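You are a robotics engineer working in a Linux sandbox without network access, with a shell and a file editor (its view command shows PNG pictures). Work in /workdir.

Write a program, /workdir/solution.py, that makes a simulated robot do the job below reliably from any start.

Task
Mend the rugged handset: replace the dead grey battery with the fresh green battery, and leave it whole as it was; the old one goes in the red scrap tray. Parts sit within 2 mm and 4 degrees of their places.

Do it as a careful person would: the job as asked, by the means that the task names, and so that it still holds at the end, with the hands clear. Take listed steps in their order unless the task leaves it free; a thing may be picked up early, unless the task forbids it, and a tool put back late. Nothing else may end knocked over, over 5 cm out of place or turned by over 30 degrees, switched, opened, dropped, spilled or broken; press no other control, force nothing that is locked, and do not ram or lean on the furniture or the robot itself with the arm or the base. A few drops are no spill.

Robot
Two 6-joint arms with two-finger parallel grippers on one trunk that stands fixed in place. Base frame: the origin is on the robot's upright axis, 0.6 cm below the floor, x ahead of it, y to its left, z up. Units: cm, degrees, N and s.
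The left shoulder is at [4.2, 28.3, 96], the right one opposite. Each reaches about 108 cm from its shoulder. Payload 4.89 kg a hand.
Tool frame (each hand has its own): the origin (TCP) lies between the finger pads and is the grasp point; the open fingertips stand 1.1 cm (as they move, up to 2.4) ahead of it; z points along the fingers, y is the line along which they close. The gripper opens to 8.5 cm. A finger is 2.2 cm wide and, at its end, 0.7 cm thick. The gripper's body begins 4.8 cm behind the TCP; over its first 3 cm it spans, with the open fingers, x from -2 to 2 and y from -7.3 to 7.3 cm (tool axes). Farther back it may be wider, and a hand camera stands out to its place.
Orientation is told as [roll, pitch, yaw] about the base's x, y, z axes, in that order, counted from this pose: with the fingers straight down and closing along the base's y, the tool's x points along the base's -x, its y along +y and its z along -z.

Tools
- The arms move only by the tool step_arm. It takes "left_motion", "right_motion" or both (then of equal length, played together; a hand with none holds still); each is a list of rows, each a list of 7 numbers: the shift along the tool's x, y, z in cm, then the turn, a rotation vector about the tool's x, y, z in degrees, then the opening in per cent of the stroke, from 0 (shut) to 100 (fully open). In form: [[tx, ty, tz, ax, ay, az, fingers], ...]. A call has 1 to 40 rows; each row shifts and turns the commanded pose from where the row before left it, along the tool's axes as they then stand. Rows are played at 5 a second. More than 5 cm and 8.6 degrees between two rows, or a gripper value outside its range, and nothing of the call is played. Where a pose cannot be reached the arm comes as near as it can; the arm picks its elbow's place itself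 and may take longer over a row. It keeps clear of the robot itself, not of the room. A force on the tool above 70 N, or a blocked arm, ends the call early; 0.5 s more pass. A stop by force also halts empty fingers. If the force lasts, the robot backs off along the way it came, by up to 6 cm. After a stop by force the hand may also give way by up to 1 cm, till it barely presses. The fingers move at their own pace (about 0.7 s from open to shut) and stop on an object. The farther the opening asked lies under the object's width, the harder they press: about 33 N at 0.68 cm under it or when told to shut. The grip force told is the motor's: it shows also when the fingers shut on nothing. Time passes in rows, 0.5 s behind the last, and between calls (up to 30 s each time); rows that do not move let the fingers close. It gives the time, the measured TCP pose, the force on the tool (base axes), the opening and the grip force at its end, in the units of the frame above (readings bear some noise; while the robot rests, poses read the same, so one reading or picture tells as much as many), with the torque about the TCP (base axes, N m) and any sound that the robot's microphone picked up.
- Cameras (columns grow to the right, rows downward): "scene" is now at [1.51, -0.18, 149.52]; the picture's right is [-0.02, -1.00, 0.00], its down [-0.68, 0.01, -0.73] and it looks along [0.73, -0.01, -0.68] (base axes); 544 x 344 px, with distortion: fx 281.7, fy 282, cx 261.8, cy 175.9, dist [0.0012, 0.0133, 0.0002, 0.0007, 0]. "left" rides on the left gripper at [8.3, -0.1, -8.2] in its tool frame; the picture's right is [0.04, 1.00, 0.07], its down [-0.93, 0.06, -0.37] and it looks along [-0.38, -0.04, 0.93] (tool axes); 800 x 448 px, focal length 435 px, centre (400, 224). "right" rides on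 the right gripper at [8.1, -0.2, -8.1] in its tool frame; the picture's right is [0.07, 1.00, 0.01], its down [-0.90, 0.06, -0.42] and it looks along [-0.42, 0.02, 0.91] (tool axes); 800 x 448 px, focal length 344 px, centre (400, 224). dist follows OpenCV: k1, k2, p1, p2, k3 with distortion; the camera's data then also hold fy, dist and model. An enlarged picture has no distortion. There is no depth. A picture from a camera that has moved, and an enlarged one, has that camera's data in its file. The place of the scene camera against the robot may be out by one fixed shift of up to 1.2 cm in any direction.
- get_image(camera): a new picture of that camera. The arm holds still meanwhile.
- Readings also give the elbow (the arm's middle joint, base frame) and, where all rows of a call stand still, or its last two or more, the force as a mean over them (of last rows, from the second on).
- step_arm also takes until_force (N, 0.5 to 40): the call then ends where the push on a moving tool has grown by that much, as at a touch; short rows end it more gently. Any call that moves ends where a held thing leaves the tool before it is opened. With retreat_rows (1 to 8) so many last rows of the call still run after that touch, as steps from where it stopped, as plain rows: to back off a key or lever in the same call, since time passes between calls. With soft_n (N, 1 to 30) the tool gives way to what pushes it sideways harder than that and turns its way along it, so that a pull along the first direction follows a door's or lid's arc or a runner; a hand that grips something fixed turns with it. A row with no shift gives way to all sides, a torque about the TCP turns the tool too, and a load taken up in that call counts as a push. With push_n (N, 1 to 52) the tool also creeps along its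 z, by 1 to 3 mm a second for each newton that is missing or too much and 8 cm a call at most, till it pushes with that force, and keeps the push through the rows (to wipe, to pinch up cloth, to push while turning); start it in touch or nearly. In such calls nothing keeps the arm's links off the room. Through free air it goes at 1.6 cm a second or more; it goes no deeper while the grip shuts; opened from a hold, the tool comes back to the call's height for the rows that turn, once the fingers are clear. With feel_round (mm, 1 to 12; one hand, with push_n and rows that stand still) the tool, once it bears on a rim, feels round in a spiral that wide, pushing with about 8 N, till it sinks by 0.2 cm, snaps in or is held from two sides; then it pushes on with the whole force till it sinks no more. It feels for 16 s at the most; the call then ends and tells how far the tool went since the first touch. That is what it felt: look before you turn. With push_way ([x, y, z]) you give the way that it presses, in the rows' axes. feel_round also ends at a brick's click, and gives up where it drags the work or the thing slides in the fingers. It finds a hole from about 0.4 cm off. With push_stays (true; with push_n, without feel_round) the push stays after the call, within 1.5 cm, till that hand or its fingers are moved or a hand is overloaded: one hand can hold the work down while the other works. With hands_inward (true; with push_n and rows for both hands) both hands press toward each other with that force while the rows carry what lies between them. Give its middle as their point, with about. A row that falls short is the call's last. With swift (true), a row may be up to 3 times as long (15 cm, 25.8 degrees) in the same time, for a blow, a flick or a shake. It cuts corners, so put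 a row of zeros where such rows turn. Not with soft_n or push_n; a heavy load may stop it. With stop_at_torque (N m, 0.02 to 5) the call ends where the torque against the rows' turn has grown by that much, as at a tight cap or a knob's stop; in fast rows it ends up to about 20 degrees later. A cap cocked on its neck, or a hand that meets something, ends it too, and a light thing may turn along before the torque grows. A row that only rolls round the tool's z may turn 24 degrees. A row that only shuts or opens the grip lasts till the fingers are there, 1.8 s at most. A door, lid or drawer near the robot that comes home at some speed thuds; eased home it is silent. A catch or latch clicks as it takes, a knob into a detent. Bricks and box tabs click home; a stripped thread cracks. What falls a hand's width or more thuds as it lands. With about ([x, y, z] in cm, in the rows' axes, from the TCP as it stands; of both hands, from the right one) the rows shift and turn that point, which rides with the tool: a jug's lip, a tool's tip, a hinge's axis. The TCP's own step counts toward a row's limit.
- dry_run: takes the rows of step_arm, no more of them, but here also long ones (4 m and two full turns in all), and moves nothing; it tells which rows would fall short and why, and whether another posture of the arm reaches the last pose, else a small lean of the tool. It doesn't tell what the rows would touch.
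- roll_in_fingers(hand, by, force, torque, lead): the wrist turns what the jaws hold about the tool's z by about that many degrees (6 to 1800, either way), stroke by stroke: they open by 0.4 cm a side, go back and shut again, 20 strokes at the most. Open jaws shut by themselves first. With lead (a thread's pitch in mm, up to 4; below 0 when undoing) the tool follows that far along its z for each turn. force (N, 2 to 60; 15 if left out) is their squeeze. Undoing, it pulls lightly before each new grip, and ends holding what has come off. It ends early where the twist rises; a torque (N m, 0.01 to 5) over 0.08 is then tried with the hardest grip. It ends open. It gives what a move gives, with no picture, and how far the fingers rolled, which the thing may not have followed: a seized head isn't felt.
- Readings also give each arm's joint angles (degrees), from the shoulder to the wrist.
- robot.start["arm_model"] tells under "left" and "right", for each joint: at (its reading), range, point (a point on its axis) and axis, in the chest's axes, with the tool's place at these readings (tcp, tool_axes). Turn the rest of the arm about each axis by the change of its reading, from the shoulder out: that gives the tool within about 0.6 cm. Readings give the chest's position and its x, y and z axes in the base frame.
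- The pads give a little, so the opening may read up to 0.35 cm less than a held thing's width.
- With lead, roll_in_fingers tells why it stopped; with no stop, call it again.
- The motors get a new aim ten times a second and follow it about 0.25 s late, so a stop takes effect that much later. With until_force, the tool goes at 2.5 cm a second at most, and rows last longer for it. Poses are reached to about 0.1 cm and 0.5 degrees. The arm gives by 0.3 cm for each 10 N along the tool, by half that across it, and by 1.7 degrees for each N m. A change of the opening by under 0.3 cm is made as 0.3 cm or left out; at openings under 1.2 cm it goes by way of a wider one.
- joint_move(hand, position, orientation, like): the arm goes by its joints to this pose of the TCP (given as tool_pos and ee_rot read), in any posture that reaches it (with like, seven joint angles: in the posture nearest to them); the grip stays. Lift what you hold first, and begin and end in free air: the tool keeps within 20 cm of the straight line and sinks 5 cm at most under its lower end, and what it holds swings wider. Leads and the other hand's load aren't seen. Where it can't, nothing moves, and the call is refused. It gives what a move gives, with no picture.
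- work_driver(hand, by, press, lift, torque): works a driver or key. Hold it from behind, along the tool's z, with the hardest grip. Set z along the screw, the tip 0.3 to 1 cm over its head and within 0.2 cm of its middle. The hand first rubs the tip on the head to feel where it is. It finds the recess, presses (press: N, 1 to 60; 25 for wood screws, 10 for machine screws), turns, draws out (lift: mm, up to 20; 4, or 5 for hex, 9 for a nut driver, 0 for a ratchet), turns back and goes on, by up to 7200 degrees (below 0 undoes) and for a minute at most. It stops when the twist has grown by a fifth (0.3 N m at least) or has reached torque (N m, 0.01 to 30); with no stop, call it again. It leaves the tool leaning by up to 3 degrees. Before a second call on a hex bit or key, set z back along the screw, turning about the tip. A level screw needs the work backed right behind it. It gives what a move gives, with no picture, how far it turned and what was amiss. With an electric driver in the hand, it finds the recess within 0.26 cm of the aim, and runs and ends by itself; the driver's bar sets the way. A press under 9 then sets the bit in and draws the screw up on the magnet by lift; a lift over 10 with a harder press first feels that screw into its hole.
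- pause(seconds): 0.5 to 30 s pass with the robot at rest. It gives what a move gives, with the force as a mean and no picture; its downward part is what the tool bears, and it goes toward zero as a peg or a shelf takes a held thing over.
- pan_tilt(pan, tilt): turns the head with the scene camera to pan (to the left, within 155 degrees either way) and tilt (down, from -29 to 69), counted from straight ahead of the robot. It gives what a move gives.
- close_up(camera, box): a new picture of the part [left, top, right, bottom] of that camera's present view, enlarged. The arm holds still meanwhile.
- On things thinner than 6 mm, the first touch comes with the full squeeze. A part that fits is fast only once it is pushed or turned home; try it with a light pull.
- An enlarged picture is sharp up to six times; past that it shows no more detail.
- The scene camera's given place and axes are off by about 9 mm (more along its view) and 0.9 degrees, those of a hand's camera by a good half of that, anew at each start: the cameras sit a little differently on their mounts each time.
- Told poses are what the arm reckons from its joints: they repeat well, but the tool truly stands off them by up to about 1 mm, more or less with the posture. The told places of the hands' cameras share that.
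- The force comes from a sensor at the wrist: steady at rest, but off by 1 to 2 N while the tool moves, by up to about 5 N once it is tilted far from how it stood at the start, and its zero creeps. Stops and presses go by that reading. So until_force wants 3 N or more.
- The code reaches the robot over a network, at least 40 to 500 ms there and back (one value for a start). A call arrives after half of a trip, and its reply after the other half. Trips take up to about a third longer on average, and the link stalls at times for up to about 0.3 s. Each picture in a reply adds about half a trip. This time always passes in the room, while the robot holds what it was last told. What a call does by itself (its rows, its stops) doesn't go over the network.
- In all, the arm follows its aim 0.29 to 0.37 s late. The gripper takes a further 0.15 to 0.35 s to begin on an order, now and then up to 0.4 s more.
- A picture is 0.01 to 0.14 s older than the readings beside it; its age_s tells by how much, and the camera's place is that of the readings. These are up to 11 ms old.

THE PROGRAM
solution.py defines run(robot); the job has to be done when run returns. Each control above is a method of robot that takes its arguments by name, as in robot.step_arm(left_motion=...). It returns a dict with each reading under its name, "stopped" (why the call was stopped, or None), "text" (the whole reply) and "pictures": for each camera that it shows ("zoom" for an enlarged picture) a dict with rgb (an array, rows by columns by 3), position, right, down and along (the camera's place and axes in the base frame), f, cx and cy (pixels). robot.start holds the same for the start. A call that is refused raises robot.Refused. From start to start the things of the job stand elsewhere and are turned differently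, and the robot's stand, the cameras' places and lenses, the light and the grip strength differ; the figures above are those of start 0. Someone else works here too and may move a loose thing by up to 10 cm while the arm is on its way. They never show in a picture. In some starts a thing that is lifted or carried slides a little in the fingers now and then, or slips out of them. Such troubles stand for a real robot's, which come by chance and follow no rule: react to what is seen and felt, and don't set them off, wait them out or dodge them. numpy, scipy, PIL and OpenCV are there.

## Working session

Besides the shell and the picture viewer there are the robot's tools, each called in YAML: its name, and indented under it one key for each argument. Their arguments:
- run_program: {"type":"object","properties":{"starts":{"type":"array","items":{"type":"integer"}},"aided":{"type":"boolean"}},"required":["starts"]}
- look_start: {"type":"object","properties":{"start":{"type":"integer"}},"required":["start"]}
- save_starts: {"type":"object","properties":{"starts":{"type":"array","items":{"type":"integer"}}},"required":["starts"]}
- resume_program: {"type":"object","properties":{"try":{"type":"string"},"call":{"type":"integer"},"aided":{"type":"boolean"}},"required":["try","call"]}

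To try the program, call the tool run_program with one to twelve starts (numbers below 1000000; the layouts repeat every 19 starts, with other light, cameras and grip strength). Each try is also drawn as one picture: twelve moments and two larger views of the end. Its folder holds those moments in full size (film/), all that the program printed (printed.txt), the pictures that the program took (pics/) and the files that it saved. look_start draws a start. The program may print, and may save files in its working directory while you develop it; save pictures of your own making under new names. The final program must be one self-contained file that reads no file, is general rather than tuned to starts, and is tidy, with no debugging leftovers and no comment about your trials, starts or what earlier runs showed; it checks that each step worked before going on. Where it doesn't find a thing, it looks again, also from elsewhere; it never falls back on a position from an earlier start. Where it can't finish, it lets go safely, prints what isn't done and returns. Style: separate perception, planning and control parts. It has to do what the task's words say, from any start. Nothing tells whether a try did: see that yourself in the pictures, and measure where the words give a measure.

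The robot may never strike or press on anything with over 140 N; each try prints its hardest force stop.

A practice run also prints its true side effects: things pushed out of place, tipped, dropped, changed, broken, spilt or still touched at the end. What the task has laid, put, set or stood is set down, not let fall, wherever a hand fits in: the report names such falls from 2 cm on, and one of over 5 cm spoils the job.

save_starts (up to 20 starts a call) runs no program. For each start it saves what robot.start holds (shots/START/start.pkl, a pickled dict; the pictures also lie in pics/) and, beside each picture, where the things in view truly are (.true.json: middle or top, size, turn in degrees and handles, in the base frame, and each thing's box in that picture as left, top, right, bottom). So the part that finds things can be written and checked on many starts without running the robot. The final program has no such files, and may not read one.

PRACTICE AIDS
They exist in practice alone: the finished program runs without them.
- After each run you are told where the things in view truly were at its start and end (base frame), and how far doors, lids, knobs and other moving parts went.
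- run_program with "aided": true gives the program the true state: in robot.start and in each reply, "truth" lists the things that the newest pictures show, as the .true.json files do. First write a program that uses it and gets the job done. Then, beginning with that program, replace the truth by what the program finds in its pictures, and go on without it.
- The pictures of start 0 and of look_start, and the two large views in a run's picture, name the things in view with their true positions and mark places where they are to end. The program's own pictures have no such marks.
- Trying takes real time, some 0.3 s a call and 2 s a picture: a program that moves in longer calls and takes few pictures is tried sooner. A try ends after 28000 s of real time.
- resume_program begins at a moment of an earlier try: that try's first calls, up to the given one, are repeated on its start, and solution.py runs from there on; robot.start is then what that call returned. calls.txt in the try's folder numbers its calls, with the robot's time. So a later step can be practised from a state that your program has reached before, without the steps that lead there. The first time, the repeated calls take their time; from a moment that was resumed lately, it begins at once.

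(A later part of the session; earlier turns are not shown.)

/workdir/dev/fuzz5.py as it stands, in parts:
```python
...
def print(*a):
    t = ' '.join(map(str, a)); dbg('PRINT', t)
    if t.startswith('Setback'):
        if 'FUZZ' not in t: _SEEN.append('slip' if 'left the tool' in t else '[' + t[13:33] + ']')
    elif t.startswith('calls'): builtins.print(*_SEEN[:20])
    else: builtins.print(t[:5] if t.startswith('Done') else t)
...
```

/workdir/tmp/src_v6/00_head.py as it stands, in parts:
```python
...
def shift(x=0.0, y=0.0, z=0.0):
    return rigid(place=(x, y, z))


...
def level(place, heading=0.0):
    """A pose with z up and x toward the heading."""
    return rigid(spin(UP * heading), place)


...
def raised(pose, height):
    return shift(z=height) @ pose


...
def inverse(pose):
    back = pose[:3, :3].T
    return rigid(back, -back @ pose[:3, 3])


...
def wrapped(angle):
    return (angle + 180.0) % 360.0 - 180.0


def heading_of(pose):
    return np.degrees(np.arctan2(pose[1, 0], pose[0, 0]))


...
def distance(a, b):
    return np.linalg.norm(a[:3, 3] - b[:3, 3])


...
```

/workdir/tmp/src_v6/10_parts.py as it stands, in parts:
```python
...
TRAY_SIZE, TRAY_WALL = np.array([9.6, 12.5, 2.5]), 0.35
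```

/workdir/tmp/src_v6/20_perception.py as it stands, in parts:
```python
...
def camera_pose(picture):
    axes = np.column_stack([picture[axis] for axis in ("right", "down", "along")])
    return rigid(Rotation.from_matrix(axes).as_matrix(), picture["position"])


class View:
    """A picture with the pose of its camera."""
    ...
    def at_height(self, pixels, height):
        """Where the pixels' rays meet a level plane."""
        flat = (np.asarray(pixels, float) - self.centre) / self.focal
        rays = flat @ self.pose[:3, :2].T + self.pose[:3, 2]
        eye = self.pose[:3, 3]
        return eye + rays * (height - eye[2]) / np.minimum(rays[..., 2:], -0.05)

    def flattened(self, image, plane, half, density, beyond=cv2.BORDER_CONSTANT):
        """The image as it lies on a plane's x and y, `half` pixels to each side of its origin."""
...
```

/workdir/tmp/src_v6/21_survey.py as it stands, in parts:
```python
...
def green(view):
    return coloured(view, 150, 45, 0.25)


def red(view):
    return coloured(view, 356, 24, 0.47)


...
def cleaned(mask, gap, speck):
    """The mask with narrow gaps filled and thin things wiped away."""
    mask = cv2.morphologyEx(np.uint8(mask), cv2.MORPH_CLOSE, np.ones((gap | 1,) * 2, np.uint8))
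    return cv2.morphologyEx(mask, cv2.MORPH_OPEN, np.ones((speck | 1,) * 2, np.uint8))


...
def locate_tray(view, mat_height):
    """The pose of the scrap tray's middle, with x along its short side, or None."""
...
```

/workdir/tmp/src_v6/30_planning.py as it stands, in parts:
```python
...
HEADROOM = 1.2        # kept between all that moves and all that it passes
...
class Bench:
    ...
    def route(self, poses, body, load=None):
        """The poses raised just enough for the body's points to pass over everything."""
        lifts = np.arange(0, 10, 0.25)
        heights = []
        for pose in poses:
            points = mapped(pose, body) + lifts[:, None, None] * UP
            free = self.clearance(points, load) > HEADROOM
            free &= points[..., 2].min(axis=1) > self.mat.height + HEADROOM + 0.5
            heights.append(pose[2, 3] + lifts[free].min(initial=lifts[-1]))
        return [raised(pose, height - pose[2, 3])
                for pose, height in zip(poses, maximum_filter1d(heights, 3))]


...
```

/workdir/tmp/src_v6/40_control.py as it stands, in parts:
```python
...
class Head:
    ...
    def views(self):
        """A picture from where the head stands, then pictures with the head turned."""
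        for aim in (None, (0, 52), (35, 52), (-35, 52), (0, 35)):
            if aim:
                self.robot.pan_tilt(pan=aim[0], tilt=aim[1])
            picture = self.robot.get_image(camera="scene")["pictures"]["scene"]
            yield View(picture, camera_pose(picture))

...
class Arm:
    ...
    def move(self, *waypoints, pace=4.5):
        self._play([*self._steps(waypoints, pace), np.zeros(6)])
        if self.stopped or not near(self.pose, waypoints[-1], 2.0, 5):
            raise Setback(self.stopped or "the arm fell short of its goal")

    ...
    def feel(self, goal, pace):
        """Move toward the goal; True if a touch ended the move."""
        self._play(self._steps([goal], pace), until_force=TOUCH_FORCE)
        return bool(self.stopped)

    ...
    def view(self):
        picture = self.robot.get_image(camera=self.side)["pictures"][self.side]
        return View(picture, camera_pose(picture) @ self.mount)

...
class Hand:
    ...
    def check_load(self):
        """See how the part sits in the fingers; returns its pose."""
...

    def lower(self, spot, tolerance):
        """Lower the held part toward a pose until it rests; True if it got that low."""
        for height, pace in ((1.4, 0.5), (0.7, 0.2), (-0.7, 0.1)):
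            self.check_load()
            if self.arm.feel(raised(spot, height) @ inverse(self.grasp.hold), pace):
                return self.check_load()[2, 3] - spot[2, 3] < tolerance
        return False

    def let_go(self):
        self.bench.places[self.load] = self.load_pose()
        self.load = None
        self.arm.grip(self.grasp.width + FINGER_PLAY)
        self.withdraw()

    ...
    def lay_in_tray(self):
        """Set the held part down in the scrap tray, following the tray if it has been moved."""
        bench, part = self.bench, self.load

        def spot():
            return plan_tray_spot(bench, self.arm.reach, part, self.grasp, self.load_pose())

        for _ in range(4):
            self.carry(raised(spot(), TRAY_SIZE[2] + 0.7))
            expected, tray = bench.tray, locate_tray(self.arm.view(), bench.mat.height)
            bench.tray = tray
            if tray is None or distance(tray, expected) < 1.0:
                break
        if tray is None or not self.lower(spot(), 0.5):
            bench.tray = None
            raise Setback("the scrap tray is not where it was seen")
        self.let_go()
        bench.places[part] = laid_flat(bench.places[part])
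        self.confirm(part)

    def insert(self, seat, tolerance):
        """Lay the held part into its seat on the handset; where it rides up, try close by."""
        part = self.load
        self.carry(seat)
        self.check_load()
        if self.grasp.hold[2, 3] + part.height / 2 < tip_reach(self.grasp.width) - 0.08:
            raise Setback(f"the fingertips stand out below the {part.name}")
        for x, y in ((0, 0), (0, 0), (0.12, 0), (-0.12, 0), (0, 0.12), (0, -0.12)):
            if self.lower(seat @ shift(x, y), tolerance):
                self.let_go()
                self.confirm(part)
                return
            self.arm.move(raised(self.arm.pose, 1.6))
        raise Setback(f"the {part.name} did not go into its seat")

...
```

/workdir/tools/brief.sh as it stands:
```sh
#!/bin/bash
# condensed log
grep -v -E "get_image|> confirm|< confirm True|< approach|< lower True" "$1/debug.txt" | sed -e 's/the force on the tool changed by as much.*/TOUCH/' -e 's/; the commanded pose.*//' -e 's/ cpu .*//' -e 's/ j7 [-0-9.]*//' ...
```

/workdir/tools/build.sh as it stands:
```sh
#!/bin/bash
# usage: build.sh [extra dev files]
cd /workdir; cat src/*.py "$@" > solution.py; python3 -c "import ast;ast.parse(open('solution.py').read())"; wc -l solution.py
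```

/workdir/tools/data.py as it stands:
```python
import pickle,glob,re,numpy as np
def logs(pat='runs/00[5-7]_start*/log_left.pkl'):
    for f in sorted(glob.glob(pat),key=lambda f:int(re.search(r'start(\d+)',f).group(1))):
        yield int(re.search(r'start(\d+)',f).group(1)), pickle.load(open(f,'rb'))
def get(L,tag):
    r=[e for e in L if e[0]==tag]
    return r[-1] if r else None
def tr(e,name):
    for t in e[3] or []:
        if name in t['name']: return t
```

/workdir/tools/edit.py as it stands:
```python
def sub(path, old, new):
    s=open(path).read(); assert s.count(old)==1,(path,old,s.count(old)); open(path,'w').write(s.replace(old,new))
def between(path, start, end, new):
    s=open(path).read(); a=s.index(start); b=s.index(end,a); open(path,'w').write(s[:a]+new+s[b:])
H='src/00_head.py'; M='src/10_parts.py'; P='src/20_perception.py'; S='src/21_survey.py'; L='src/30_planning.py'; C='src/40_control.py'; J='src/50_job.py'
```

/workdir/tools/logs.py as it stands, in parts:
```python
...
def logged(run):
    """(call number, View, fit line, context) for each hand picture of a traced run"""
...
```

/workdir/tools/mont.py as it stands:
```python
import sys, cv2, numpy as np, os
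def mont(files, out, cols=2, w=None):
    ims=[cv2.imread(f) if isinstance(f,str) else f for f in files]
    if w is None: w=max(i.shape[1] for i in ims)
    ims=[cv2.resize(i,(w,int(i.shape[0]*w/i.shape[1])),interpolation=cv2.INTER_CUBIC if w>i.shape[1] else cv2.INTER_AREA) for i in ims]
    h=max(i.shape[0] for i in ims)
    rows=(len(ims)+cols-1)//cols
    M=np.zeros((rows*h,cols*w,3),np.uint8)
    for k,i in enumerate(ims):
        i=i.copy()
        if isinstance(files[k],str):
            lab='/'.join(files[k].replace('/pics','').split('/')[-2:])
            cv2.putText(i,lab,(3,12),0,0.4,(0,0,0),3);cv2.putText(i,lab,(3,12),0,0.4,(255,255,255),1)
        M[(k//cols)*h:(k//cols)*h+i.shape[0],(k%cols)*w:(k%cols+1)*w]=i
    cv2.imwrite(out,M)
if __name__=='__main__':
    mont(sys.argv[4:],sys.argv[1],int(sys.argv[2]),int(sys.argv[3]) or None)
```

View /workdir/runs/037_start76/film.png

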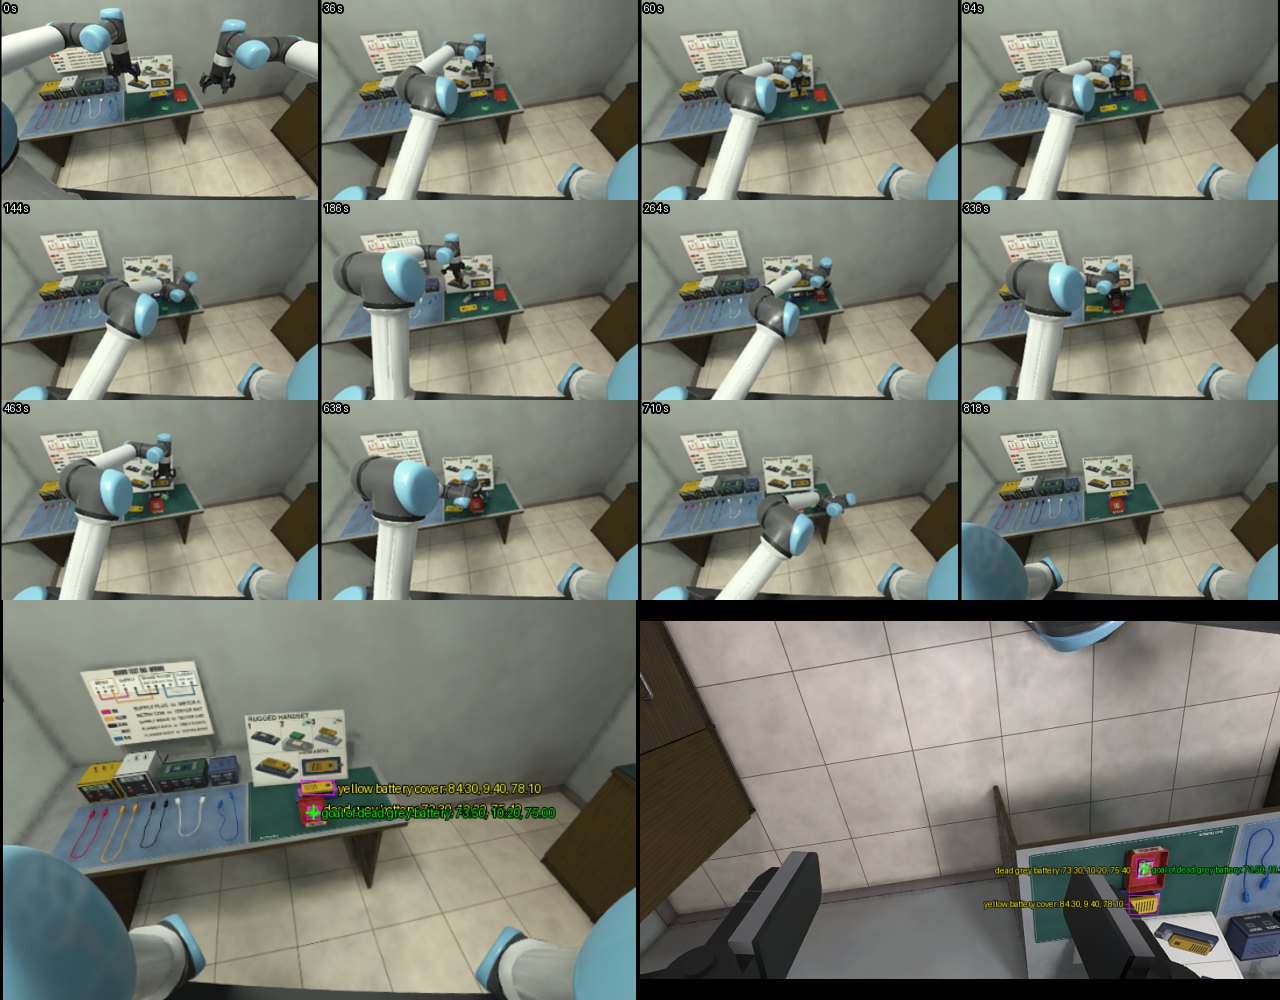

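```bash
cd /workdir && sed -n 180,300p tmp/b76.txt | cut -c1-150; grep -h "strain" tmp/b76.txt
```

```text
> survey
> remove_cover
> scrap_dead_battery
> approach dead battery
  < choose_grasp Grasp(<[0.96 0.   2.  ] h-90.0 t165.0> w5.54 3)
   #104 234.2 l 2  [82.82, -1.15, 94.5] [-0.2, -0.1, -55.4] F [0.9, -0.5, -0.1] w 6.52
   #105 236.8 l 8  [86.2, 0.33, 89.25] [0.1, -14.9, -24.3] F [-0.1, 0.1, -0.7] w 6.52
  fit <[86.41  0.2  77.53] h-113.9 t0.3> support 0.90 of 1
  < choose_grasp Grasp(<[0.96 0.   2.  ] h-90.0 t165.0> w5.54 3)
   #107 239.5 l 6  [86.23, 0.24, 82.11] [0.4, -15.2, -23.9] F [0.0, -0.2, -0.9] w 6.52
  fit <[86.41  0.18 77.56] h-114.0 t0.3> support 0.88 of 1
> take dead battery Grasp(<[0.96 0.   2.  ] h-90.0 t165.0> w5.54 3)
   #109 241.7 l 3 feel [86.44, 0.14, 81.08] [-0.3, -15.1, -24.2] F [-0.7, 0.3, -0.7] w 6.52
   #110 245.8 l 16 feel [86.94, -0.03, 79.11] [0.2, -14.9, -24.3] F [-0.4, 0.1, 1.5] w 6.52
   #111 247.2 l 2  [86.74, -0.01, 79.62] [0.2, -14.8, -24.3] F [0.2, 0.4, -0.5] w 6.52
   #112 249.5 l 2  [86.74, -0.03, 79.66] [0.1, -14.9, -24.3] F [0.0, -0.2, -1.3] w 5.54
          TRUE dead grey battery [86.4, 0.1, 77.5] -115.0 0
> pull_loose
   #113 252.5 l 10  [86.81, -0.06, 81.35] [0.1, -14.9, -24.3] F [0.1, -0.2, -1.5] w 5.54
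          TRUE dead grey battery [86.4, 0.1, 79.2] -115.0 0
> lay_in_tray
  < plan_tray_spot <[86.79 -7.91 75.38] h-81.4 t0.0>
   #114 255.1 l 8  [87.19, -7.86, 81.09] [-0.2, -15.0, 8.7] F [-0.3, 1.1, -0.9] w 5.54
          TRUE dead grey battery [86.8, -7.9, 79.0] -82.0 0
  < locate_tray <[83.78 -8.29 75.84] h97.9 t0.0>
  < plan_tray_spot <[83.78 -8.29 75.38] h-172.1 t0.0>
   #116 259.8 l 15  [83.81, -8.62, 80.85] [-0.2, -15.0, -81.7] F [-0.7, -0.4, -1.3] w 5.54
          TRUE dead grey battery [83.8, -8.2, 78.7] -172.0 0
          TRUE dead grey battery [83.7, -8.2, 78.8] -172.0 0
  < locate_tray <[86.33 -7.98 75.84] h97.8 t0.0>
  < plan_tray_spot <[86.33 -7.98 75.38] h-82.2 t0.0>
   #118 264.5 l 15  [86.78, -7.96, 80.76] [0.1, -15.3, 7.4] F [0.4, 0.1, -0.7] w 5.54
          TRUE dead grey battery [86.4, -8.0, 78.6] -83.0 0
  < locate_tray <[84.76 -9.49 75.84] h7.9 t0.0>
  < plan_tray_spot <[84.76 -9.49 75.38] h-82.1 t0.0>
   #120 266.8 l 4  [85.19, -9.46, 80.78] [0.2, -14.7, 7.8] F [-0.1, 0.2, -0.6] w 5.54
          TRUE dead grey battery [84.8, -9.5, 78.6] -82.0 0
  < locate_tray <[84.59 -6.82 75.84] h7.7 t0.0>
  < plan_tray_spot <[84.59 -6.82 75.38] h-82.3 t0.0>
> lower <[84.59 -6.82 75.38] h-82.3 t0.0> 0.500
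  fit <[84.77 -9.53 78.61] h-82.3 t0.4> support 0.86 of 1
  HOLD dead battery [ 0.02 -0.    0.  ] [ 0.3   0.17 -0.17] 
   #123 270.2 l 7 feel [84.99, -6.72, 78.94] [-0.3, -14.7, 8.0] F [0.1, -0.9, -0.9] w 5.54
          TRUE dead grey battery [84.6, -6.8, 76.8] -82.0 0
          TRUE red scrap tray [86.2, -7.6, 75.9] -83.0 0
  fit <[84.56 -6.83 76.8 ] h-82.3 t0.1> support 0.89 of 1
  HOLD dead battery [ 0.02 -0.01  0.03] [-0.05 -0.   -0.05] 
   #125 272.6 l 4 feel [84.97, -6.79, 78.78] [-0.3, -14.7, 7.9] F [-0.3, -0.9, -0.1] w 5.54 stopped in row 4 (left hand): TOUCH
          TRUE dead grey battery [84.6, -6.8, 76.6] -82.0 0
  fit <[84.56 -6.86 76.6 ] h-82.3 t0.2> support 0.88 of 1
  HOLD dead battery [-0.04  0.02 -0.04] [-0.04 -0.03  0.07] 
  < lower False
PRINT Setback: the scrap tray is not where it was seen
> recover
> lay_aside
  < plan_spot <[74.01 -6.68 75.03] h-75.8 t0.0>
   #127 275.6 l 7  [74.43, -6.58, 79.07] [0.1, -15.0, 14.6] F [0.8, 0.2, -1.1] w 5.54
          TRUE dead grey battery [74.0, -6.7, 76.9] -76.0 0
          TRUE red scrap tray [78.4, -6.6, 75.9] -76.0 0
> lower <[74.01 -6.68 75.03] h-75.8 t0.0> 0.400
  fit <[74.03 -6.71 76.92] h-75.7 t0.3> support 0.79 of 40
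  HOLD dead battery [ 0.03 -0.02  0.03] [-0.04  0.03 -0.18] 
   #129 278.1 l 1 feel [74.41, -6.53, 78.78] [-0.3, -14.9, 14.7] F [-0.1, 0.7, 0.3] w 5.54 stopped in row 1 (left hand): TOUCH
          TRUE dead grey battery [74.0, -6.6, 76.6] -76.0 0
  fit <[74.02 -6.67 76.62] h-75.8 t0.2> support 0.75 of 40
  HOLD dead battery [ 0.    0.01 -0.01] [-0.08 -0.13 -0.06] 
  < lower False
PRINT Setback: something lies where the dead battery was to go
> recover
> lay_aside
  < plan_spot <[ 75.13 -11.04  75.03] h-76.0 t0.0>
   #131 281.2 l 5  [75.47, -10.89, 79.03] [-0.3, -14.8, 14.3] F [-0.3, 1.8, 1.0] w 5.54
          TRUE dead grey battery [75.1, -11.0, 76.9] -76.0 0
          TRUE red scrap tray [78.1, -8.4, 76.6] -67.0 8
> lower <[ 75.13 -11.04  75.03] h-76.0 t0.0> 0.400
          TRUE red scrap tray [78.1, -8.4, 76.5] -67.0 8
  fit <[ 75.1 -11.   76.9] h-76.1 t0.3> support 0.81 of 1
  HOLD dead battery [-0.03  0.03  0.02] [-0.07  0.02  0.03] 
   #133 283.1 l 1 feel [75.52, -10.93, 78.87] [0.0, -14.8, 14.2] F [-1.6, 2.0, 2.0] w 5.54 stopped in row 1 (left hand): TOUCH
          TRUE dead grey battery [75.1, -11.0, 76.8] -76.0 0
          TRUE red scrap tray [78.1, -8.6, 76.6] -67.0 9
          TRUE red scrap tray [78.1, -8.6, 76.4] -66.0 7
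  fit <[ 75.16 -11.01  76.74] h-76.3 t0.2> support 0.82 of 3
  HOLD dead battery [-0.01  0.02  0.01] [ 0.   -0.03 -0.12] 
  < lower False
PRINT Setback: something lies where the dead battery was to go
> recover
> lay_aside
  < plan_spot <[76.73 24.99 75.03] h-76.1 t0.0>
   #135 288.1 l 16  [77.09, 25.06, 79.01] [0.0, -14.9, 14.2] F [0.4, 0.0, -1.0] w 5.54
          TRUE fresh green battery [68.2, 16.8, 75.0] 104.0 0
          TRUE yellow battery cover [70.1, 26.0, 75.2] -90.0 0
          TRUE dead grey battery [76.7, 25.0, 76.9] -76.0 0
          TRUE red scrap tray [73.5, 10.1, 75.9] -76.0 0
> lower <[76.73 24.99 75.03] h-76.1 t0.0> 0.400
  fit <[76.7  24.93 76.86] h-76.1 t0.2> support 0.86 of 1
  HOLD dead battery [ 0.04 -0.05 -0.03] [0.06 0.2  0.19] 
   #137 289.7 l 1 feel [77.09, 25.14, 78.58] [0.0, -14.8, 14.2] F [-0.1, 0.6, 0.1] w 5.54
          TRUE dead grey battery [76.7, 25.1, 76.5] -76.0 0
  fit <[76.7  25.01 76.44] h-76.1 t0.2> support 0.87 of 1
  HOLD dead battery [0.   0.   0.01] [0.05 0.   0.01] 
   #139 292.1 l 4 feel [77.18, 25.09, 77.92] [-0.5, -14.7, 14.3] F [-0.3, 1.2, -0.3] w 5.54
          TRUE dead grey battery [76.8, 25.0, 75.8] -76.0 0
  fit <[76.76 24.95 75.73] h-76.1 t0.4> support 0.86 of 1
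  HOLD dead battery [-0.02 -0.02 -0.05] [-0.01 -0.09  0.03] 
   #141 295.8 l 14 feel [77.1, 25.07, 77.17] [-0.3, -14.9, 14.4] F [0.4, -0.1, 0.1] w 5.54 stopped in row 11 (left hand): TOUCH
          TRUE dead grey battery [76.7, 25.0, 75.0] -76.0 0
  fit <[76.71 24.95 75.04] h-76.0 t0.2> support 0.86 of 1
  HOLD dead battery [-0.    0.02  0.06] [-0.02 -0.   -0.06] 
> let_go
   #143 298.1 l 2  [77.1, 25.07, 77.17] [-0.4, -14.9, 14.4] F [0.1, 0.4, 0.1] w 6.52
   #144 300.2 l 6  [76.5, 24.96, 85.26] [-0.3, -14.9, 14.4] F [-0.2, 0.6, -0.9] w 6.52
  fit <[76.71 24.96 75.02] h-76.0 t0.1> support 0.93 of 1
> survey
> search_tray
   #146 302.6 l 2  [76.51, 24.96, 85.25] [-0.3, -14.9, 14.4] F [-0.3, 0.7, -1.1] w 8.53
   #147 306.0 l 12  [83.97, 5.83, 94.65] [0.0, -0.1, 84.4] F [-0.2, -0.2, -0.2] w 8.53
  < locate_tray <[73.56 10.19 75.84] h104.3 t0.0>
> remove_cover
> scrap_dead_battery
> approach dead battery
  < strain 40.417
  < strain 178.921
```

```bash
cd /workdir && cat src/21_survey.py && sed -n 1,75p src/20_perception.py && cat tools/logs.py && python3 - <<'E'
import cv2, numpy as np, glob, re
print(open('/workdir/runs/037_start76/calls.txt').read().split('\n')[113:122])
E
```

```text
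def depth_planes(view, place, spread):
    """Level planes along the line of sight through a place of uncertain distance."""
    sight = place - view.pose[:3, 3]
    return [level(place + sight * share) for share in np.arange(-spread, spread + 0.01, 0.08)]


def coloured(view, hue, spread, saturation):
    hues, saturations, values = cv2.split(
        cv2.cvtColor(cv2.GaussianBlur(view.rgb, (0, 0), 0.8), cv2.COLOR_RGB2HSV))
    vivid = (saturations > saturation) & (values > 20)
    return np.uint8(vivid & (np.abs(wrapped(hues - hue)) < spread))


def green(view):
    return coloured(view, 150, 45, 0.25)


def red(view):
    return coloured(view, 356, 24, 0.47)


def yellow(view):
    return coloured(view, 48, 22, 0.45)


def cleaned(mask, gap, speck):
    """The mask with narrow gaps filled and thin things wiped away."""
    mask = cv2.morphologyEx(np.uint8(mask), cv2.MORPH_CLOSE, np.ones((gap | 1,) * 2, np.uint8))
    return cv2.morphologyEx(mask, cv2.MORPH_OPEN, np.ones((speck | 1,) * 2, np.uint8))


def cover_candidates(view):
    """Where the cover would be if it were one of the yellow patches amid green, likeliest first."""
    greenery = green(view)
    _, _, stats, centres = cv2.connectedComponentsWithStats(cleaned(yellow(view), 3, 1))
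    found = []
    for area, centre in zip(stats[1:, cv2.CC_STAT_AREA], centres[1:]):
        side = int(4 * np.sqrt(area))
        share = cv2.getRectSubPix(greenery, (side, side), tuple(centre)).mean()
        ray = view.pose[:3, :3] @ np.r_[(centre - view.centre) / view.focal, 1]
        depth = view.focal * np.sqrt(COVER_AREA * max(-ray[2], 0) / area)
        if share > 0.25 and 40 < depth < 170:
            found.append((share, view.pose[:3, 3] + ray * depth))
    return [place for _, place in sorted(found, key=lambda item: -item[0])]


def locate_tray(view, mat_height):
    """The pose of the scrap tray's middle, with x along its short side, or None."""
    mask = cleaned(red(view), 5, 3)
    outlines, _ = cv2.findContours(mask, cv2.RETR_EXTERNAL, cv2.CHAIN_APPROX_SIMPLE)
    for hull in sorted(map(cv2.convexHull, outlines), key=cv2.contourArea, reverse=True)[:4]:
        foot, rim = (np.float32(view.at_height(hull[:, 0], mat_height + z)[:, :2])
                     for z in (0, TRAY_SIZE[2]))
        area, footprint = cv2.intersectConvexConvex(foot, rim)
        if area < 25:
            continue
        centre, sides, heading = cv2.minAreaRect(footprint)
        unseen = TRAY_SIZE[:2] - sorted(sides)
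        if unseen.min() < -3:
            continue
        # What is not seen of it lies beyond the picture's border or behind the fingers.
        seen = level((*centre, mat_height + TRAY_SIZE[2] / 2), heading + 90 * (sides[0] > sides[1]))
        poses = np.array([seen @ shift(*np.maximum(unseen - 0.3, 0) * way)
                          for way in product((-0.5, 0.5), repeat=2)])
        off_centre = view.project(poses[:, :3, 3]) / view.shape - (0.5, 0.35)
        return poses[np.linalg.norm(off_centre, axis=1).argmax()]
    return None


class Mat:
    """The work mat and what stands behind it, on a plane whose origin lies under the handset
    and whose y points away from the robot."""

    DENSITY, HALF = 2, 100

    def __init__(self, view, plane):
        self.plane, self.height = plane, plane[2, 3]
        self.ticks = np.arange(-self.HALF, self.HALF + 1) / self.DENSITY
        self.cells = np.dstack(np.meshgrid(self.ticks, self.ticks, 0))
        images = cv2.GaussianBlur(view.rgb, (0, 0), 1.0), green(view), coloured(view, 0, 180, 0.25)
        rgb, greenery, colourful = (view.flattened(image, plane, self.HALF, self.DENSITY)
                                    for image in images)

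        nearby = (np.linalg.norm(self.cells, axis=2) < 16) & (greenery > 0)
        alike = np.abs(tint(rgb) - np.median(tint(rgb[nearby]), axis=0)).sum(axis=2) < 0.15
        _, patches = cv2.connectedComponents(cleaned(alike & greenery, 3, 3))
        bare = np.uint8(np.isin(patches, patches[nearby]) & (patches > 0))
        self.margins = cv2.distanceTransform(bare, cv2.DIST_L2, 5) / self.DENSITY

        shade = rgb.max(axis=2)
        shade /= np.median(shade[(cv2.dilate(bare, np.ones((9, 9))) > 0) & (bare == 0)])
        flat = cv2.dilate(greenery | (colourful & (shade > 0.6)), np.ones((6, 5))) > 0
        busy = cv2.morphologyEx(shade, cv2.MORPH_GRADIENT, np.ones((3, 1))) > 0.09
        tall = (busy | (shade < 0.6) | (shade > 1.3)) & ~flat
        self.tall = cv2.dilate(np.uint8(tall), np.ones((1, 9))) > 0

    def margin(self, points):
        """How much bare mat there is round the points."""
        cells = np.round(mapped(inverse(self.plane), points)[:, :2] * self.DENSITY) + self.HALF
        columns, rows = np.clip(cells, 0, 2 * self.HALF).astype(int).T
        return self.margins[rows, columns].min()

    def bare_places(self):
        return mapped(self.plane, self.cells[::3, ::3][self.margins[::3, ::3] > 3])

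    def backdrop(self):
        """Leaning boxes that stand for the leaflet and whatever else is behind the handset."""
        ends = (self.tall & (self.cells[..., 1] > 6)) | (self.cells[..., 1] > 22)
        feet = [nudged(self.plane, (x, y - 0.5, 0, -BACKDROP_LEAN, 0, 0))
                for x, y in zip(self.ticks[::6], self.ticks[ends.argmax(axis=0)][::6])]
        return [Box(foot @ shift(0, 10, 17), (3, 20, 34)) for foot in feet]


# ======================================================================================
# Perception
# ======================================================================================

Fit = namedtuple("Fit", "pose support")
Sighted = namedtuple("Sighted", "points pixels normals weight lengthwise")

# How far a fit may stray from its guess: along the part's x, y, z and about them.
ANY_POSE = (3.0, 3.0, 3.0, 30.0, 30.0, 30.0)
LEVEL_POSE = (3.0, 3.0, 3.0, 1e-4, 1e-4, 30.0)
HELD_POSE = (1.0, 0.3, 1.0, 1.0, 10.0, 3.0)

# The support from which a fit bears out a known pose, from which it is believed anywhere,
# and from which no better one is sought.
PLAUSIBLE, LIKELY, CERTAIN = 0.45, 0.56, 0.8


def camera_pose(picture):
    axes = np.column_stack([picture[axis] for axis in ("right", "down", "along")])
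    return rigid(Rotation.from_matrix(axes).as_matrix(), picture["position"])


class View:
    """A picture with the pose of its camera."""

    def __init__(self, picture, pose):
        self.rgb = np.float32(picture["rgb"])
        self.shape = np.array(self.rgb.shape[1::-1])
        self.focal = picture["f"]
        self.centre = np.array([picture["cx"], picture["cy"]])
        self.pose = pose

    def project(self, points):
        local = mapped(inverse(self.pose), points)
        return self.centre + self.focal * local[..., :2] / np.maximum(local[..., 2:], 0.1)

    def shows(self, pixels, border=0.0):
        return ((pixels >= border) & (pixels <= self.shape - 1 - border)).all(axis=-1)

    def density(self, point):
        """Pixels a cm at that point."""
        return self.focal / max((point - self.pose[:3, 3]) @ self.pose[:3, 2], 1.0)

    def align(self, seen, true):
        """Shift the camera so that its line of sight to a place passes through the true place."""
        eye = self.pose[:3, 3]
        ray = unit(seen - eye)
        self.pose = shift(*(true - eye - ray * (ray @ (true - eye)))) @ self.pose

    def at_height(self, pixels, height):
        """Where the pixels' rays meet a level plane."""
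        flat = (np.asarray(pixels, float) - self.centre) / self.focal
        rays = flat @ self.pose[:3, :2].T + self.pose[:3, 2]
        eye = self.pose[:3, 3]
        return eye + rays * (height - eye[2]) / np.minimum(rays[..., 2:], -0.05)

    def flattened(self, image, plane, half, density, beyond=cv2.BORDER_CONSTANT):
        """The image as it lies on a plane's x and y, `half` pixels to each side of its origin."""
        local = inverse(self.pose) @ plane @ shift(-half / density, -half / density)
        lens = np.column_stack([(self.focal, 0, 0), (0, self.focal, 0), (*self.centre, 1)])
        warp = lens @ (local[:3, [0, 1, 3]] / (density, density, 1))
        return cv2.warpPerspective(image, warp, (2 * half + 1, 2 * half + 1), borderMode=beyond,
                                   flags=cv2.INTER_LINEAR | cv2.WARP_INVERSE_MAP)


def tint(rgb):
    """Colour without brightness."""
    return (rgb + 4) / (rgb.sum(axis=-1, keepdims=True) + 12)


def shows_print(view, pose):
    return mapped(inverse(pose), view.pose[:3, 3])[2] > 0


def match_print(view, part, plane, radius, count=1):
exec(open('/workdir/tools/load.py').read())
import pickle,re,os
def logged(run):
    """(call number, View, fit line, context) for each hand picture of a traced run"""
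    vs=pickle.load(open(run+'/views.pkl','rb'))
    pics=[f for f in sorted(glob.glob(run+'/pics/*.png'),key=lambda f:int(os.path.basename(f).split('_')[0])) if re.search('(left|right).png',f) and '/000_' not in f]
    lines=open(run+'/debug.txt').read().split('\n'); k=0; ctx=''; part='cover'; scale=1
    for i,l in enumerate(lines):
        if l.startswith('>'):
            ctx=l.split()[1]
            for n in ('cover','dead battery','fresh battery'):
                if ctx in('confirm','search','take') and n in l: part=n
        m=re.search(r'calibrate.*, ([0-9.]+)\)',l)
        if m: scale=float(m.group(1))
        m=re.match(r'\s+#(\d+) get_image (left|right)',l)
        if m:
            n=int(m.group(1))
            if k>=len(pics): return
            f=pics[k]; k+=1
            nxt=[x for x in lines[i+1:i+6] if 'TRUE' not in x][0]
            pose,tool,fo=vs[n]
            v=View(dict(rgb=cv2.imread(f)[:,:,::-1],f=fo,cx=400,cy=224),pose); v.file=f; v.tool=tool
            m=re.search(r'fit <\[(.*?)\] h(\S+) t(\S+)> support (\S+)',nxt)
            fit=(level(list(map(float,m.group(1).split())),float(m.group(2))),float(m.group(3)),float(m.group(4))) if m else None
            yield n,v,fit,ctx,part,scale
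MAKE={'fresh battery':make_fresh_battery,'dead battery':make_dead_battery,'cover':make_cover}
['114 255.1 s step_arm', '115 255.4 s get_image', '116 259.8 s step_arm', '117 260.2 s get_image', '118 264.5 s step_arm', '119 264.8 s get_image', '120 266.8 s step_arm', '121 267.1 s get_image', '122 267.7 s get_image']
```

```bash
cd /workdir && cat > tools/t30.py <<'E'
exec(open('/workdir/tools/logs.py').read())
ims=[]
for n,v,fit,ctx,part,scale in logged('/workdir/runs/037_start76'):
    if n in (115,117,119,121):
        im=np.uint8(v.rgb[:,:,::-1]).copy(); m=cleaned(red(v),5,3)
        cs,_=cv2.findContours(m,cv2.RETR_EXTERNAL,cv2.CHAIN_APPROX_SIMPLE); cv2.drawContours(im,cs,-1,(255,255,0),1); ims.append(im)
cv2.imwrite('tmp/tray76.png',np.vstack([np.hstack(ims[:2]),np.hstack(ims[2:])]))
E
python3 tools/t30.py; cat tools/load.py; ls runs | wc -l; ls runs/024_start300; ls runs | sed 's/_.*//' | uniq -c | tr '\n' ' '
```

```text
import glob,sys,time
sys.path.insert(0,'/workdir/tools')
from data import *
from mont import mont
for _f in sorted(glob.glob('/workdir/src/*.py')): exec(compile(open(_f).read(),_f,'exec'))
np.set_printoptions(precision=2,suppress=True,linewidth=170)
def V(e,corr=np.eye(4)): return View(e[2],camera_pose(e[2])@corr)
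def TP(t): return level(t['centre'],t['yaw'])
def overlay(view,part,pose,crop=True):
    im=view.rgb[:,:,::-1].astype('u1').copy()
    e=visible_edges(part,mapped(inverse(pose),view.pose[:3,3])); px=view.project(mapped(pose,e.points))
    k=2; im=cv2.resize(im,None,fx=k,fy=k)
    for p in px: cv2.circle(im,tuple(int(v) for v in (p+.5)*k),1,(255,0,255),-1)
    if crop:
        c=((px.max(0)+px.min(0))/2*k).astype(int); h=int((px.max(0)-px.min(0)).max()*k*.7)
        im=cv2.getRectSubPix(im,(2*h,2*h),tuple(map(float,np.clip(c,0,view.shape*k-1))))
    return im
174
calls.txt
debug.txt
film
film.png
pics
printed.txt
solution.py
views.pkl
      1 002       1 003       1 004       2 005      12 006       1 010       2 011       9 012       8 013       3 014       1 015       4 016       4 017       4 018       4 019      12 020       8 021       8 022       2 023      12 024      12 025      12 026       6 027       4 028       4 029       4 030       4 031       4 032       3 033       6 034       4 035       6 036       6 037 
```

View /workdir/tmp/tray76.png

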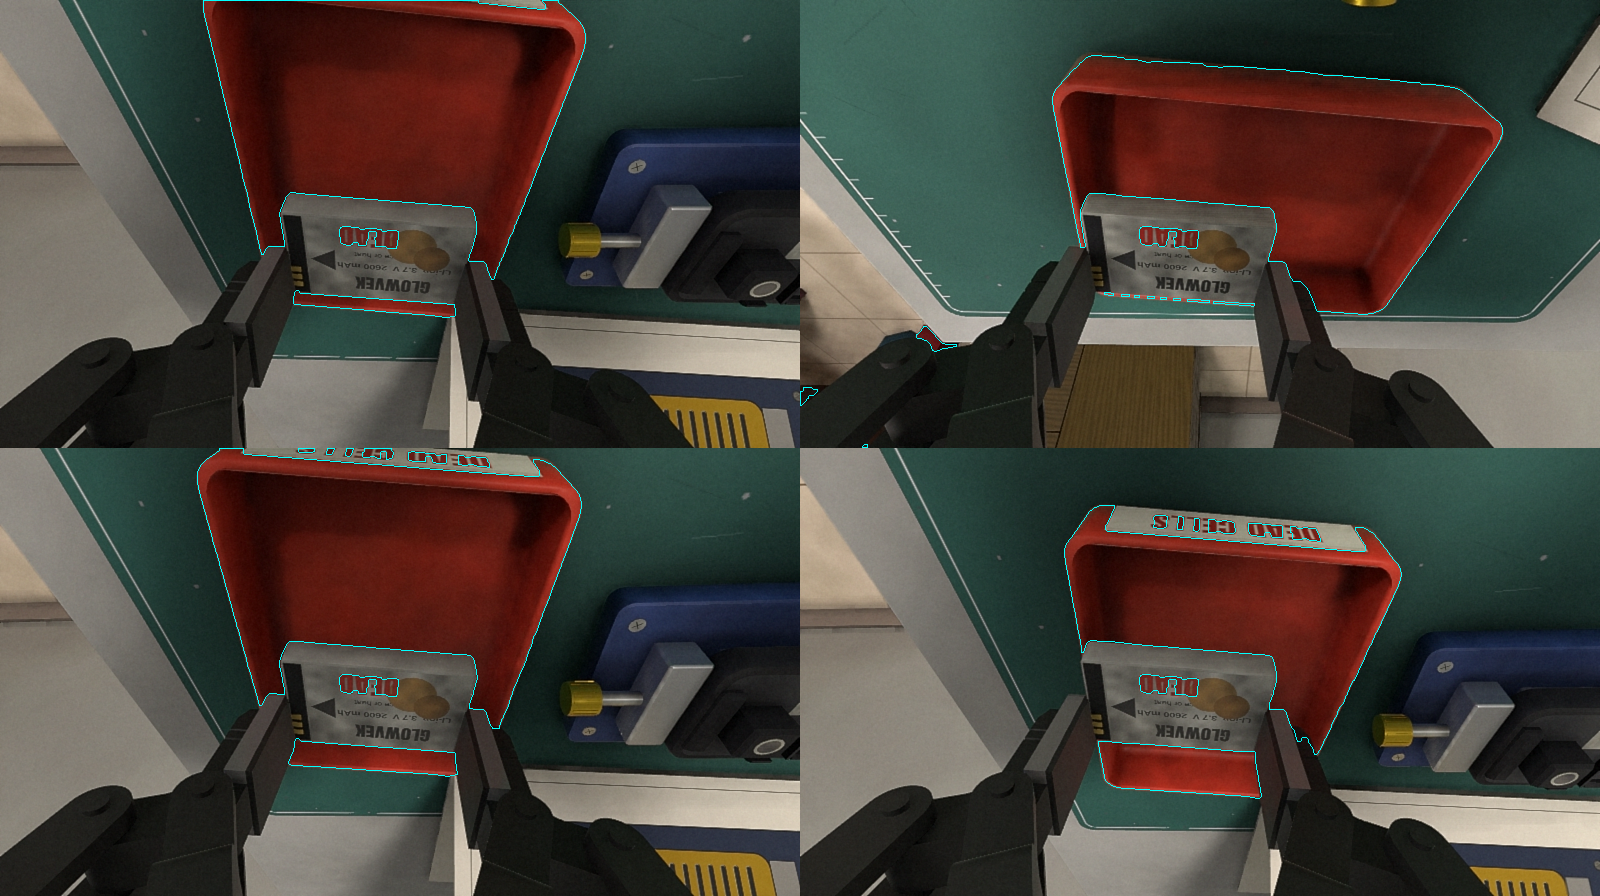

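```bash
cd /workdir && python3 - <<'E'
exec(open('tools/edit.py').read())
between(S, "def locate_tray(", "class Mat:", '''def locate_tray(view, mat_height):
    """The pose of the scrap tray's middle, with x along its short side, or None."""
    mask = cleaned(red(view), 5, 3)
    evidence = np.float32(mask) - green(view)
    ticks = np.arange(-28, 29) / 4
    within = (np.abs(np.dstack(np.meshgrid(ticks, ticks))) < TRAY_SIZE[:2] / 2).all(axis=2)

    def agreement(pose):
        return sum(view.flattened(evidence, raised(pose, z), 28, 4)[within].mean()
                   for z in (-TRAY_SIZE[2] / 2, TRAY_SIZE[2] / 2))

    outlines, _ = cv2.findContours(mask, cv2.RETR_EXTERNAL, cv2.CHAIN_APPROX_SIMPLE)
    for hull in sorted(map(cv2.convexHull, outlines), key=cv2.contourArea, reverse=True)[:4]:
        foot, rim = (np.float32(view.at_height(hull[:, 0], mat_height + z)[:, :2])
                     for z in (0, TRAY_SIZE[2]))
        area, footprint = cv2.intersectConvexConvex(foot, rim)
        if area < 25:
            continue
        centre, sides, heading = cv2.minAreaRect(footprint)
        if (sorted(sides) - TRAY_SIZE[:2]).max() > 3:
            continue
        # The rest of it may lie beyond the picture's border or behind the fingers and their load.
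        poses = [level((*centre, mat_height + TRAY_SIZE[2] / 2), heading + turn)
                 @ shift(*np.maximum(TRAY_SIZE[:2] - seen - 0.3, 0) * way)
                 for turn, seen in ((0, sides), (90, sides[::-1]))
                 for way in product((0, -0.5, 0.5), repeat=2)]
        return max(poses, key=agreement)
    return None


''')
E
cat > tools/t31.py <<'E'
exec(open('/workdir/tools/logs.py').read())
new=locate_tray
s=open('/workdir/tmp/src_v6/21_survey.py').read(); exec(s[s.index('def locate_tray'):s.index('class Mat')]); old=locate_tray
import collections
res=collections.defaultdict(list); keep=[]
for run in sorted(glob.glob('/workdir/runs/0[23]*')):
    if not os.path.exists(run+'/views.pkl'): continue
    txt=open(run+'/debug.txt').read()
    tr=re.findall(r'TRUE red scrap tray \[(.*?)\] (\S+)',txt)
    lt=re.findall(r'locate_tray <\[(.*?)\] h(\S+)',txt)
    if len(lt)<2: continue
    z=float(lt[1][0].split()[2])-1.25
    if tr: T=level(eval('['+tr[0][0]+']'),float(tr[0][1]))
    else: T=level(list(map(float,lt[1][0].split())),float(lt[1][1]))
    for n,v,fit,ctx,part,scale in logged(run):
        if '037_start76' in run and n>126: break
        if ctx=='lay_in_tray' or (ctx=='lower' and part=='dead battery' and np.hypot(*(v.tool-T)[:2,3])<8) or ctx=='search':
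            e=[]
            for f in (old,new):
                p=f(v,z); e+= [np.nan,np.nan] if p is None else [np.hypot(*(p-T)[:2,3]),abs(wrapped(2*(heading_of(p)-heading_of(T)))/2)]
            res[ctx].append((e,run[-12:],n))
for c,r in res.items():
    a=np.array([x[0] for x in r]); print(c,len(a),'none',np.isnan(a).sum(0)); print(np.nanpercentile(a,[50,90,97,100],axis=0))
    print([(x[1],x[2],np.round(x[0],1).tolist()) for x in sorted([x for x in r if x[0][2]==x[0][2]],key=lambda x:-x[0][2])[:6]])
E
python3 tools/t31.py
```

```text
lay_in_tray 112 none [1 1 1 1]
[[ 0.14  0.38  0.14  0.37]
 [ 0.48  1.06  0.43  0.97]
 [ 0.87  1.53  0.62  1.44]
 [ 2.56 89.91  0.92  2.1 ]]
[('024_start303', 54, [0.9, 1.5, 0.9, 1.5]), ('024_start304', 54, [0.7, 0.6, 0.7, 0.6]), ('024_start308', 72, [0.8, 1.4, 0.6, 1.4]), ('025_start314', 73, [0.6, 0.2, 0.6, 0.2]), ('026_start330', 54, [0.7, 1.4, 0.6, 1.4]), ('020_start191', 54, [0.6, 0.7, 0.6, 0.7])]
lower 435 none [0 0 0 0]
[[ 0.14  0.44  0.14  0.44]
 [ 0.48  1.27  0.48  1.25]
 [ 0.7   1.71  0.68  1.56]
 [ 2.01 89.74  0.96  4.33]]
[('024_start303', 61, [1.0, 1.7, 1.0, 1.7]), ('024_start303', 57, [0.9, 1.3, 0.9, 1.3]), ('024_start303', 59, [0.9, 1.4, 0.9, 1.4]), ('024_start303', 55, [0.9, 1.3, 0.9, 1.3]), ('024_start308', 75, [0.8, 1.2, 0.8, 1.2]), ('024_start308', 79, [0.8, 1.6, 0.8, 1.6])]
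search 1743 none [531 531 531 531]
[[ 0.25  0.46  0.22  0.46]
 [ 1.53 15.08  1.32 29.24]
 [ 2.68 40.76  1.94 88.49]
 [ 5.84 89.99  2.95 89.99]]
[('/022_start38', 200, [5.0, 9.5, 2.9, 80.5]), ('/021_start38', 84, [3.1, 76.7, 2.9, 76.7]), ('026_start325', 81, [0.7, 6.9, 2.8, 83.1]), ('/022_start50', 174, [5.1, 89.0, 2.6, 89.0]), ('/022_start55', 123, [2.4, 33.0, 2.4, 33.0]), ('026_start325', 79, [2.3, 38.1, 2.3, 38.1])]
```

```bash
cd /workdir && ls runs/024_start300/pics | head -12; cat > tools/t32.py <<'E'
exec(open('/workdir/tools/logs.py').read())
import json
new=locate_tray
s=open('/workdir/tmp/src_v6/21_survey.py').read(); exec(s[s.index('def locate_tray'):s.index('class Mat')]); old=locate_tray
out=[]
for run in sorted(glob.glob('/workdir/runs/0[23]*')):
    if not os.path.exists(run+'/views.pkl'): continue
    txt=open(run+'/debug.txt').read()
    if 'locate_tray None' in txt: print('NONE in',run)
    lt=re.findall(r'locate_tray <\[(.*?)\] h(\S+)',txt)
    if len(lt)<2: continue
    z=float(lt[1][0].split()[2])-1.25
    f=sorted(glob.glob(run+'/pics/*zoom*.png'))[-1]; j=json.load(open(f[:-4]+'.json')); j['rgb']=cv2.imread(f)[:,:,::-1]
    v=View(j,camera_pose(j)); a,b=old(v,z),new(v,z)
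    out.append((distance(a,b),abs(wrapped(2*(heading_of(a)-heading_of(b)))/2)))
print(len(out),np.percentile(out,[50,90,100],axis=0))
E
python3 tools/t32.py
```

```text
000_left.json
000_left.png
000_right.json
000_right.png
000_scene.json
000_scene.png
007_scene.json
007_scene.png
008_zoom.json
008_zoom.png
009_zoom.json
009_zoom.png
117 [[0.06 0.  ]
 [0.3  0.  ]
 [0.42 0.  ]]
```

```bash
cd /workdir && python3 - <<'E'
exec(open('tools/edit.py').read())
sub(L, '''        lifts = np.arange(0, 10, 0.25)
        heights = []
''', '''        lifts = np.arange(0, 10, 0.25)
        floor = self.mat.height + (TRAY_SIZE[2] if self.tray is None else 0.5)
        heights = []
''')
sub(L, "points[..., 2].min(axis=1) > self.mat.height + HEADROOM + 0.5", "points[..., 2].min(axis=1) > floor + HEADROOM")
between(C, "    def lower(self, spot, tolerance):", "    def let_go(self):", '''    def lower(self, spot, tolerance):
        """Lower the held part until it rests; if that is not at the spot, lift it again."""
        for height, pace in ((1.4, 0.5), (0.7, 0.2), (-0.7, 0.1)):
            self.check_load()
            if self.arm.feel(raised(spot, height) @ inverse(self.grasp.hold), pace):
                if self.check_load()[2, 3] - spot[2, 3] < tolerance:
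                    return True
                break
        self.arm.move(raised(self.arm.pose, 1.8))
        return False

''')
sub(C, "            self.arm.move(raised(self.arm.pose, 1.6))\n", "")
sub(C, '''            expected, tray = bench.tray, locate_tray(self.arm.view(), bench.mat.height)
            bench.tray = tray
            if tray is None or distance(tray, expected) < 1.0:
                break
        if tray is None or not self.lower(spot(), 0.5):
''', '''            expected, bench.tray = bench.tray, locate_tray(self.arm.view(), bench.mat.height)
            steady = bench.tray is not None and distance(bench.tray, expected) < 1.0
            if steady or bench.tray is None:
                break
        if not (steady and self.lower(spot(), 0.5)):
''')
E
tools/build.sh dev/trace.py dev/fuzz2.py; grep -n "f33\|PRINT\|fit <" <(tools/brief.sh runs/037_start77) | sed -n '/f33/,/f35/p' | head -40
```

```text
1773 solution.py
223:PRINT found f33
232:  fit <[55.95 -0.55 76.44] h-73.1 t34.6> support 0.66 of 4
235:  fit <[56.   -0.3  76.28] h-73.3 t144.3> support 0.72 of 4
239:  fit <[55.89 -0.61 76.44] h-73.3 t34.4> support 0.84 of 3
243:  fit <[55.97 -0.48 76.38] h-73.2 t34.4> support 0.66 of 4
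246:  fit <[55.92 -0.54 76.46] h-73.1 t34.3> support 0.62 of 4
249:  fit <[55.98 -0.31 76.31] h-73.1 t144.2> support 0.74 of 4
253:  fit <[55.9  -0.61 76.48] h-73.3 t34.8> support 0.81 of 3
257:  fit <[55.97 -0.46 76.39] h-73.0 t34.5> support 0.64 of 4
266:  fit <[55.89 -0.61 76.45] h-73.3 t33.2> support 0.68 of 31
267:PRINT found f33
272:  fit <[55.93 -0.55 76.42] h-73.3 t34.1> support 0.67 of 4
281:  fit <[55.91 -0.59 76.41] h-73.4 t33.4> support 0.70 of 36
282:PRINT found f33
285:PRINT Setback: the fresh battery is not where it was seen
296:  fit <[55.92 -0.6  76.53] h-72.3 t36.5> support 0.74 of 4
299:  fit <[55.94 -0.59 76.47] h-72.9 t34.9> support 0.78 of 4
312:  fit <[ 46.32 -10.67  76.83] h-77.3 t1.2> support 0.72 of 40
316:  fit <[ 46.28 -10.63  75.81] h-77.3 t0.1> support 0.75 of 40
320:  fit <[ 46.29 -10.59  75.39] h-77.3 t0.4> support 0.77 of 40
324:  fit <[ 46.27 -10.63  74.39] h-77.7 t0.5> support 0.79 of 40
330:  fit <[ 46.29 -10.68  74.48] h-77.7 t8.1> support 0.81 of 1
335:  fit <[ 46.26 -10.44  74.31] h-78.0 t1.0> support 0.83 of 1
339:  fit <[ 46.26 -10.43  74.25] h-78.0 t1.4> support 0.75 of 4
342:  fit <[ 46.26 -10.46  74.39] h-78.0 t0.5> support 0.92 of 1
354:PRINT Setback: FUZZ drop fresh battery
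362:  fit <[56.69 19.48 76.04] h-89.4 t35.3> support 0.75 of 22
363:PRINT found f35
```

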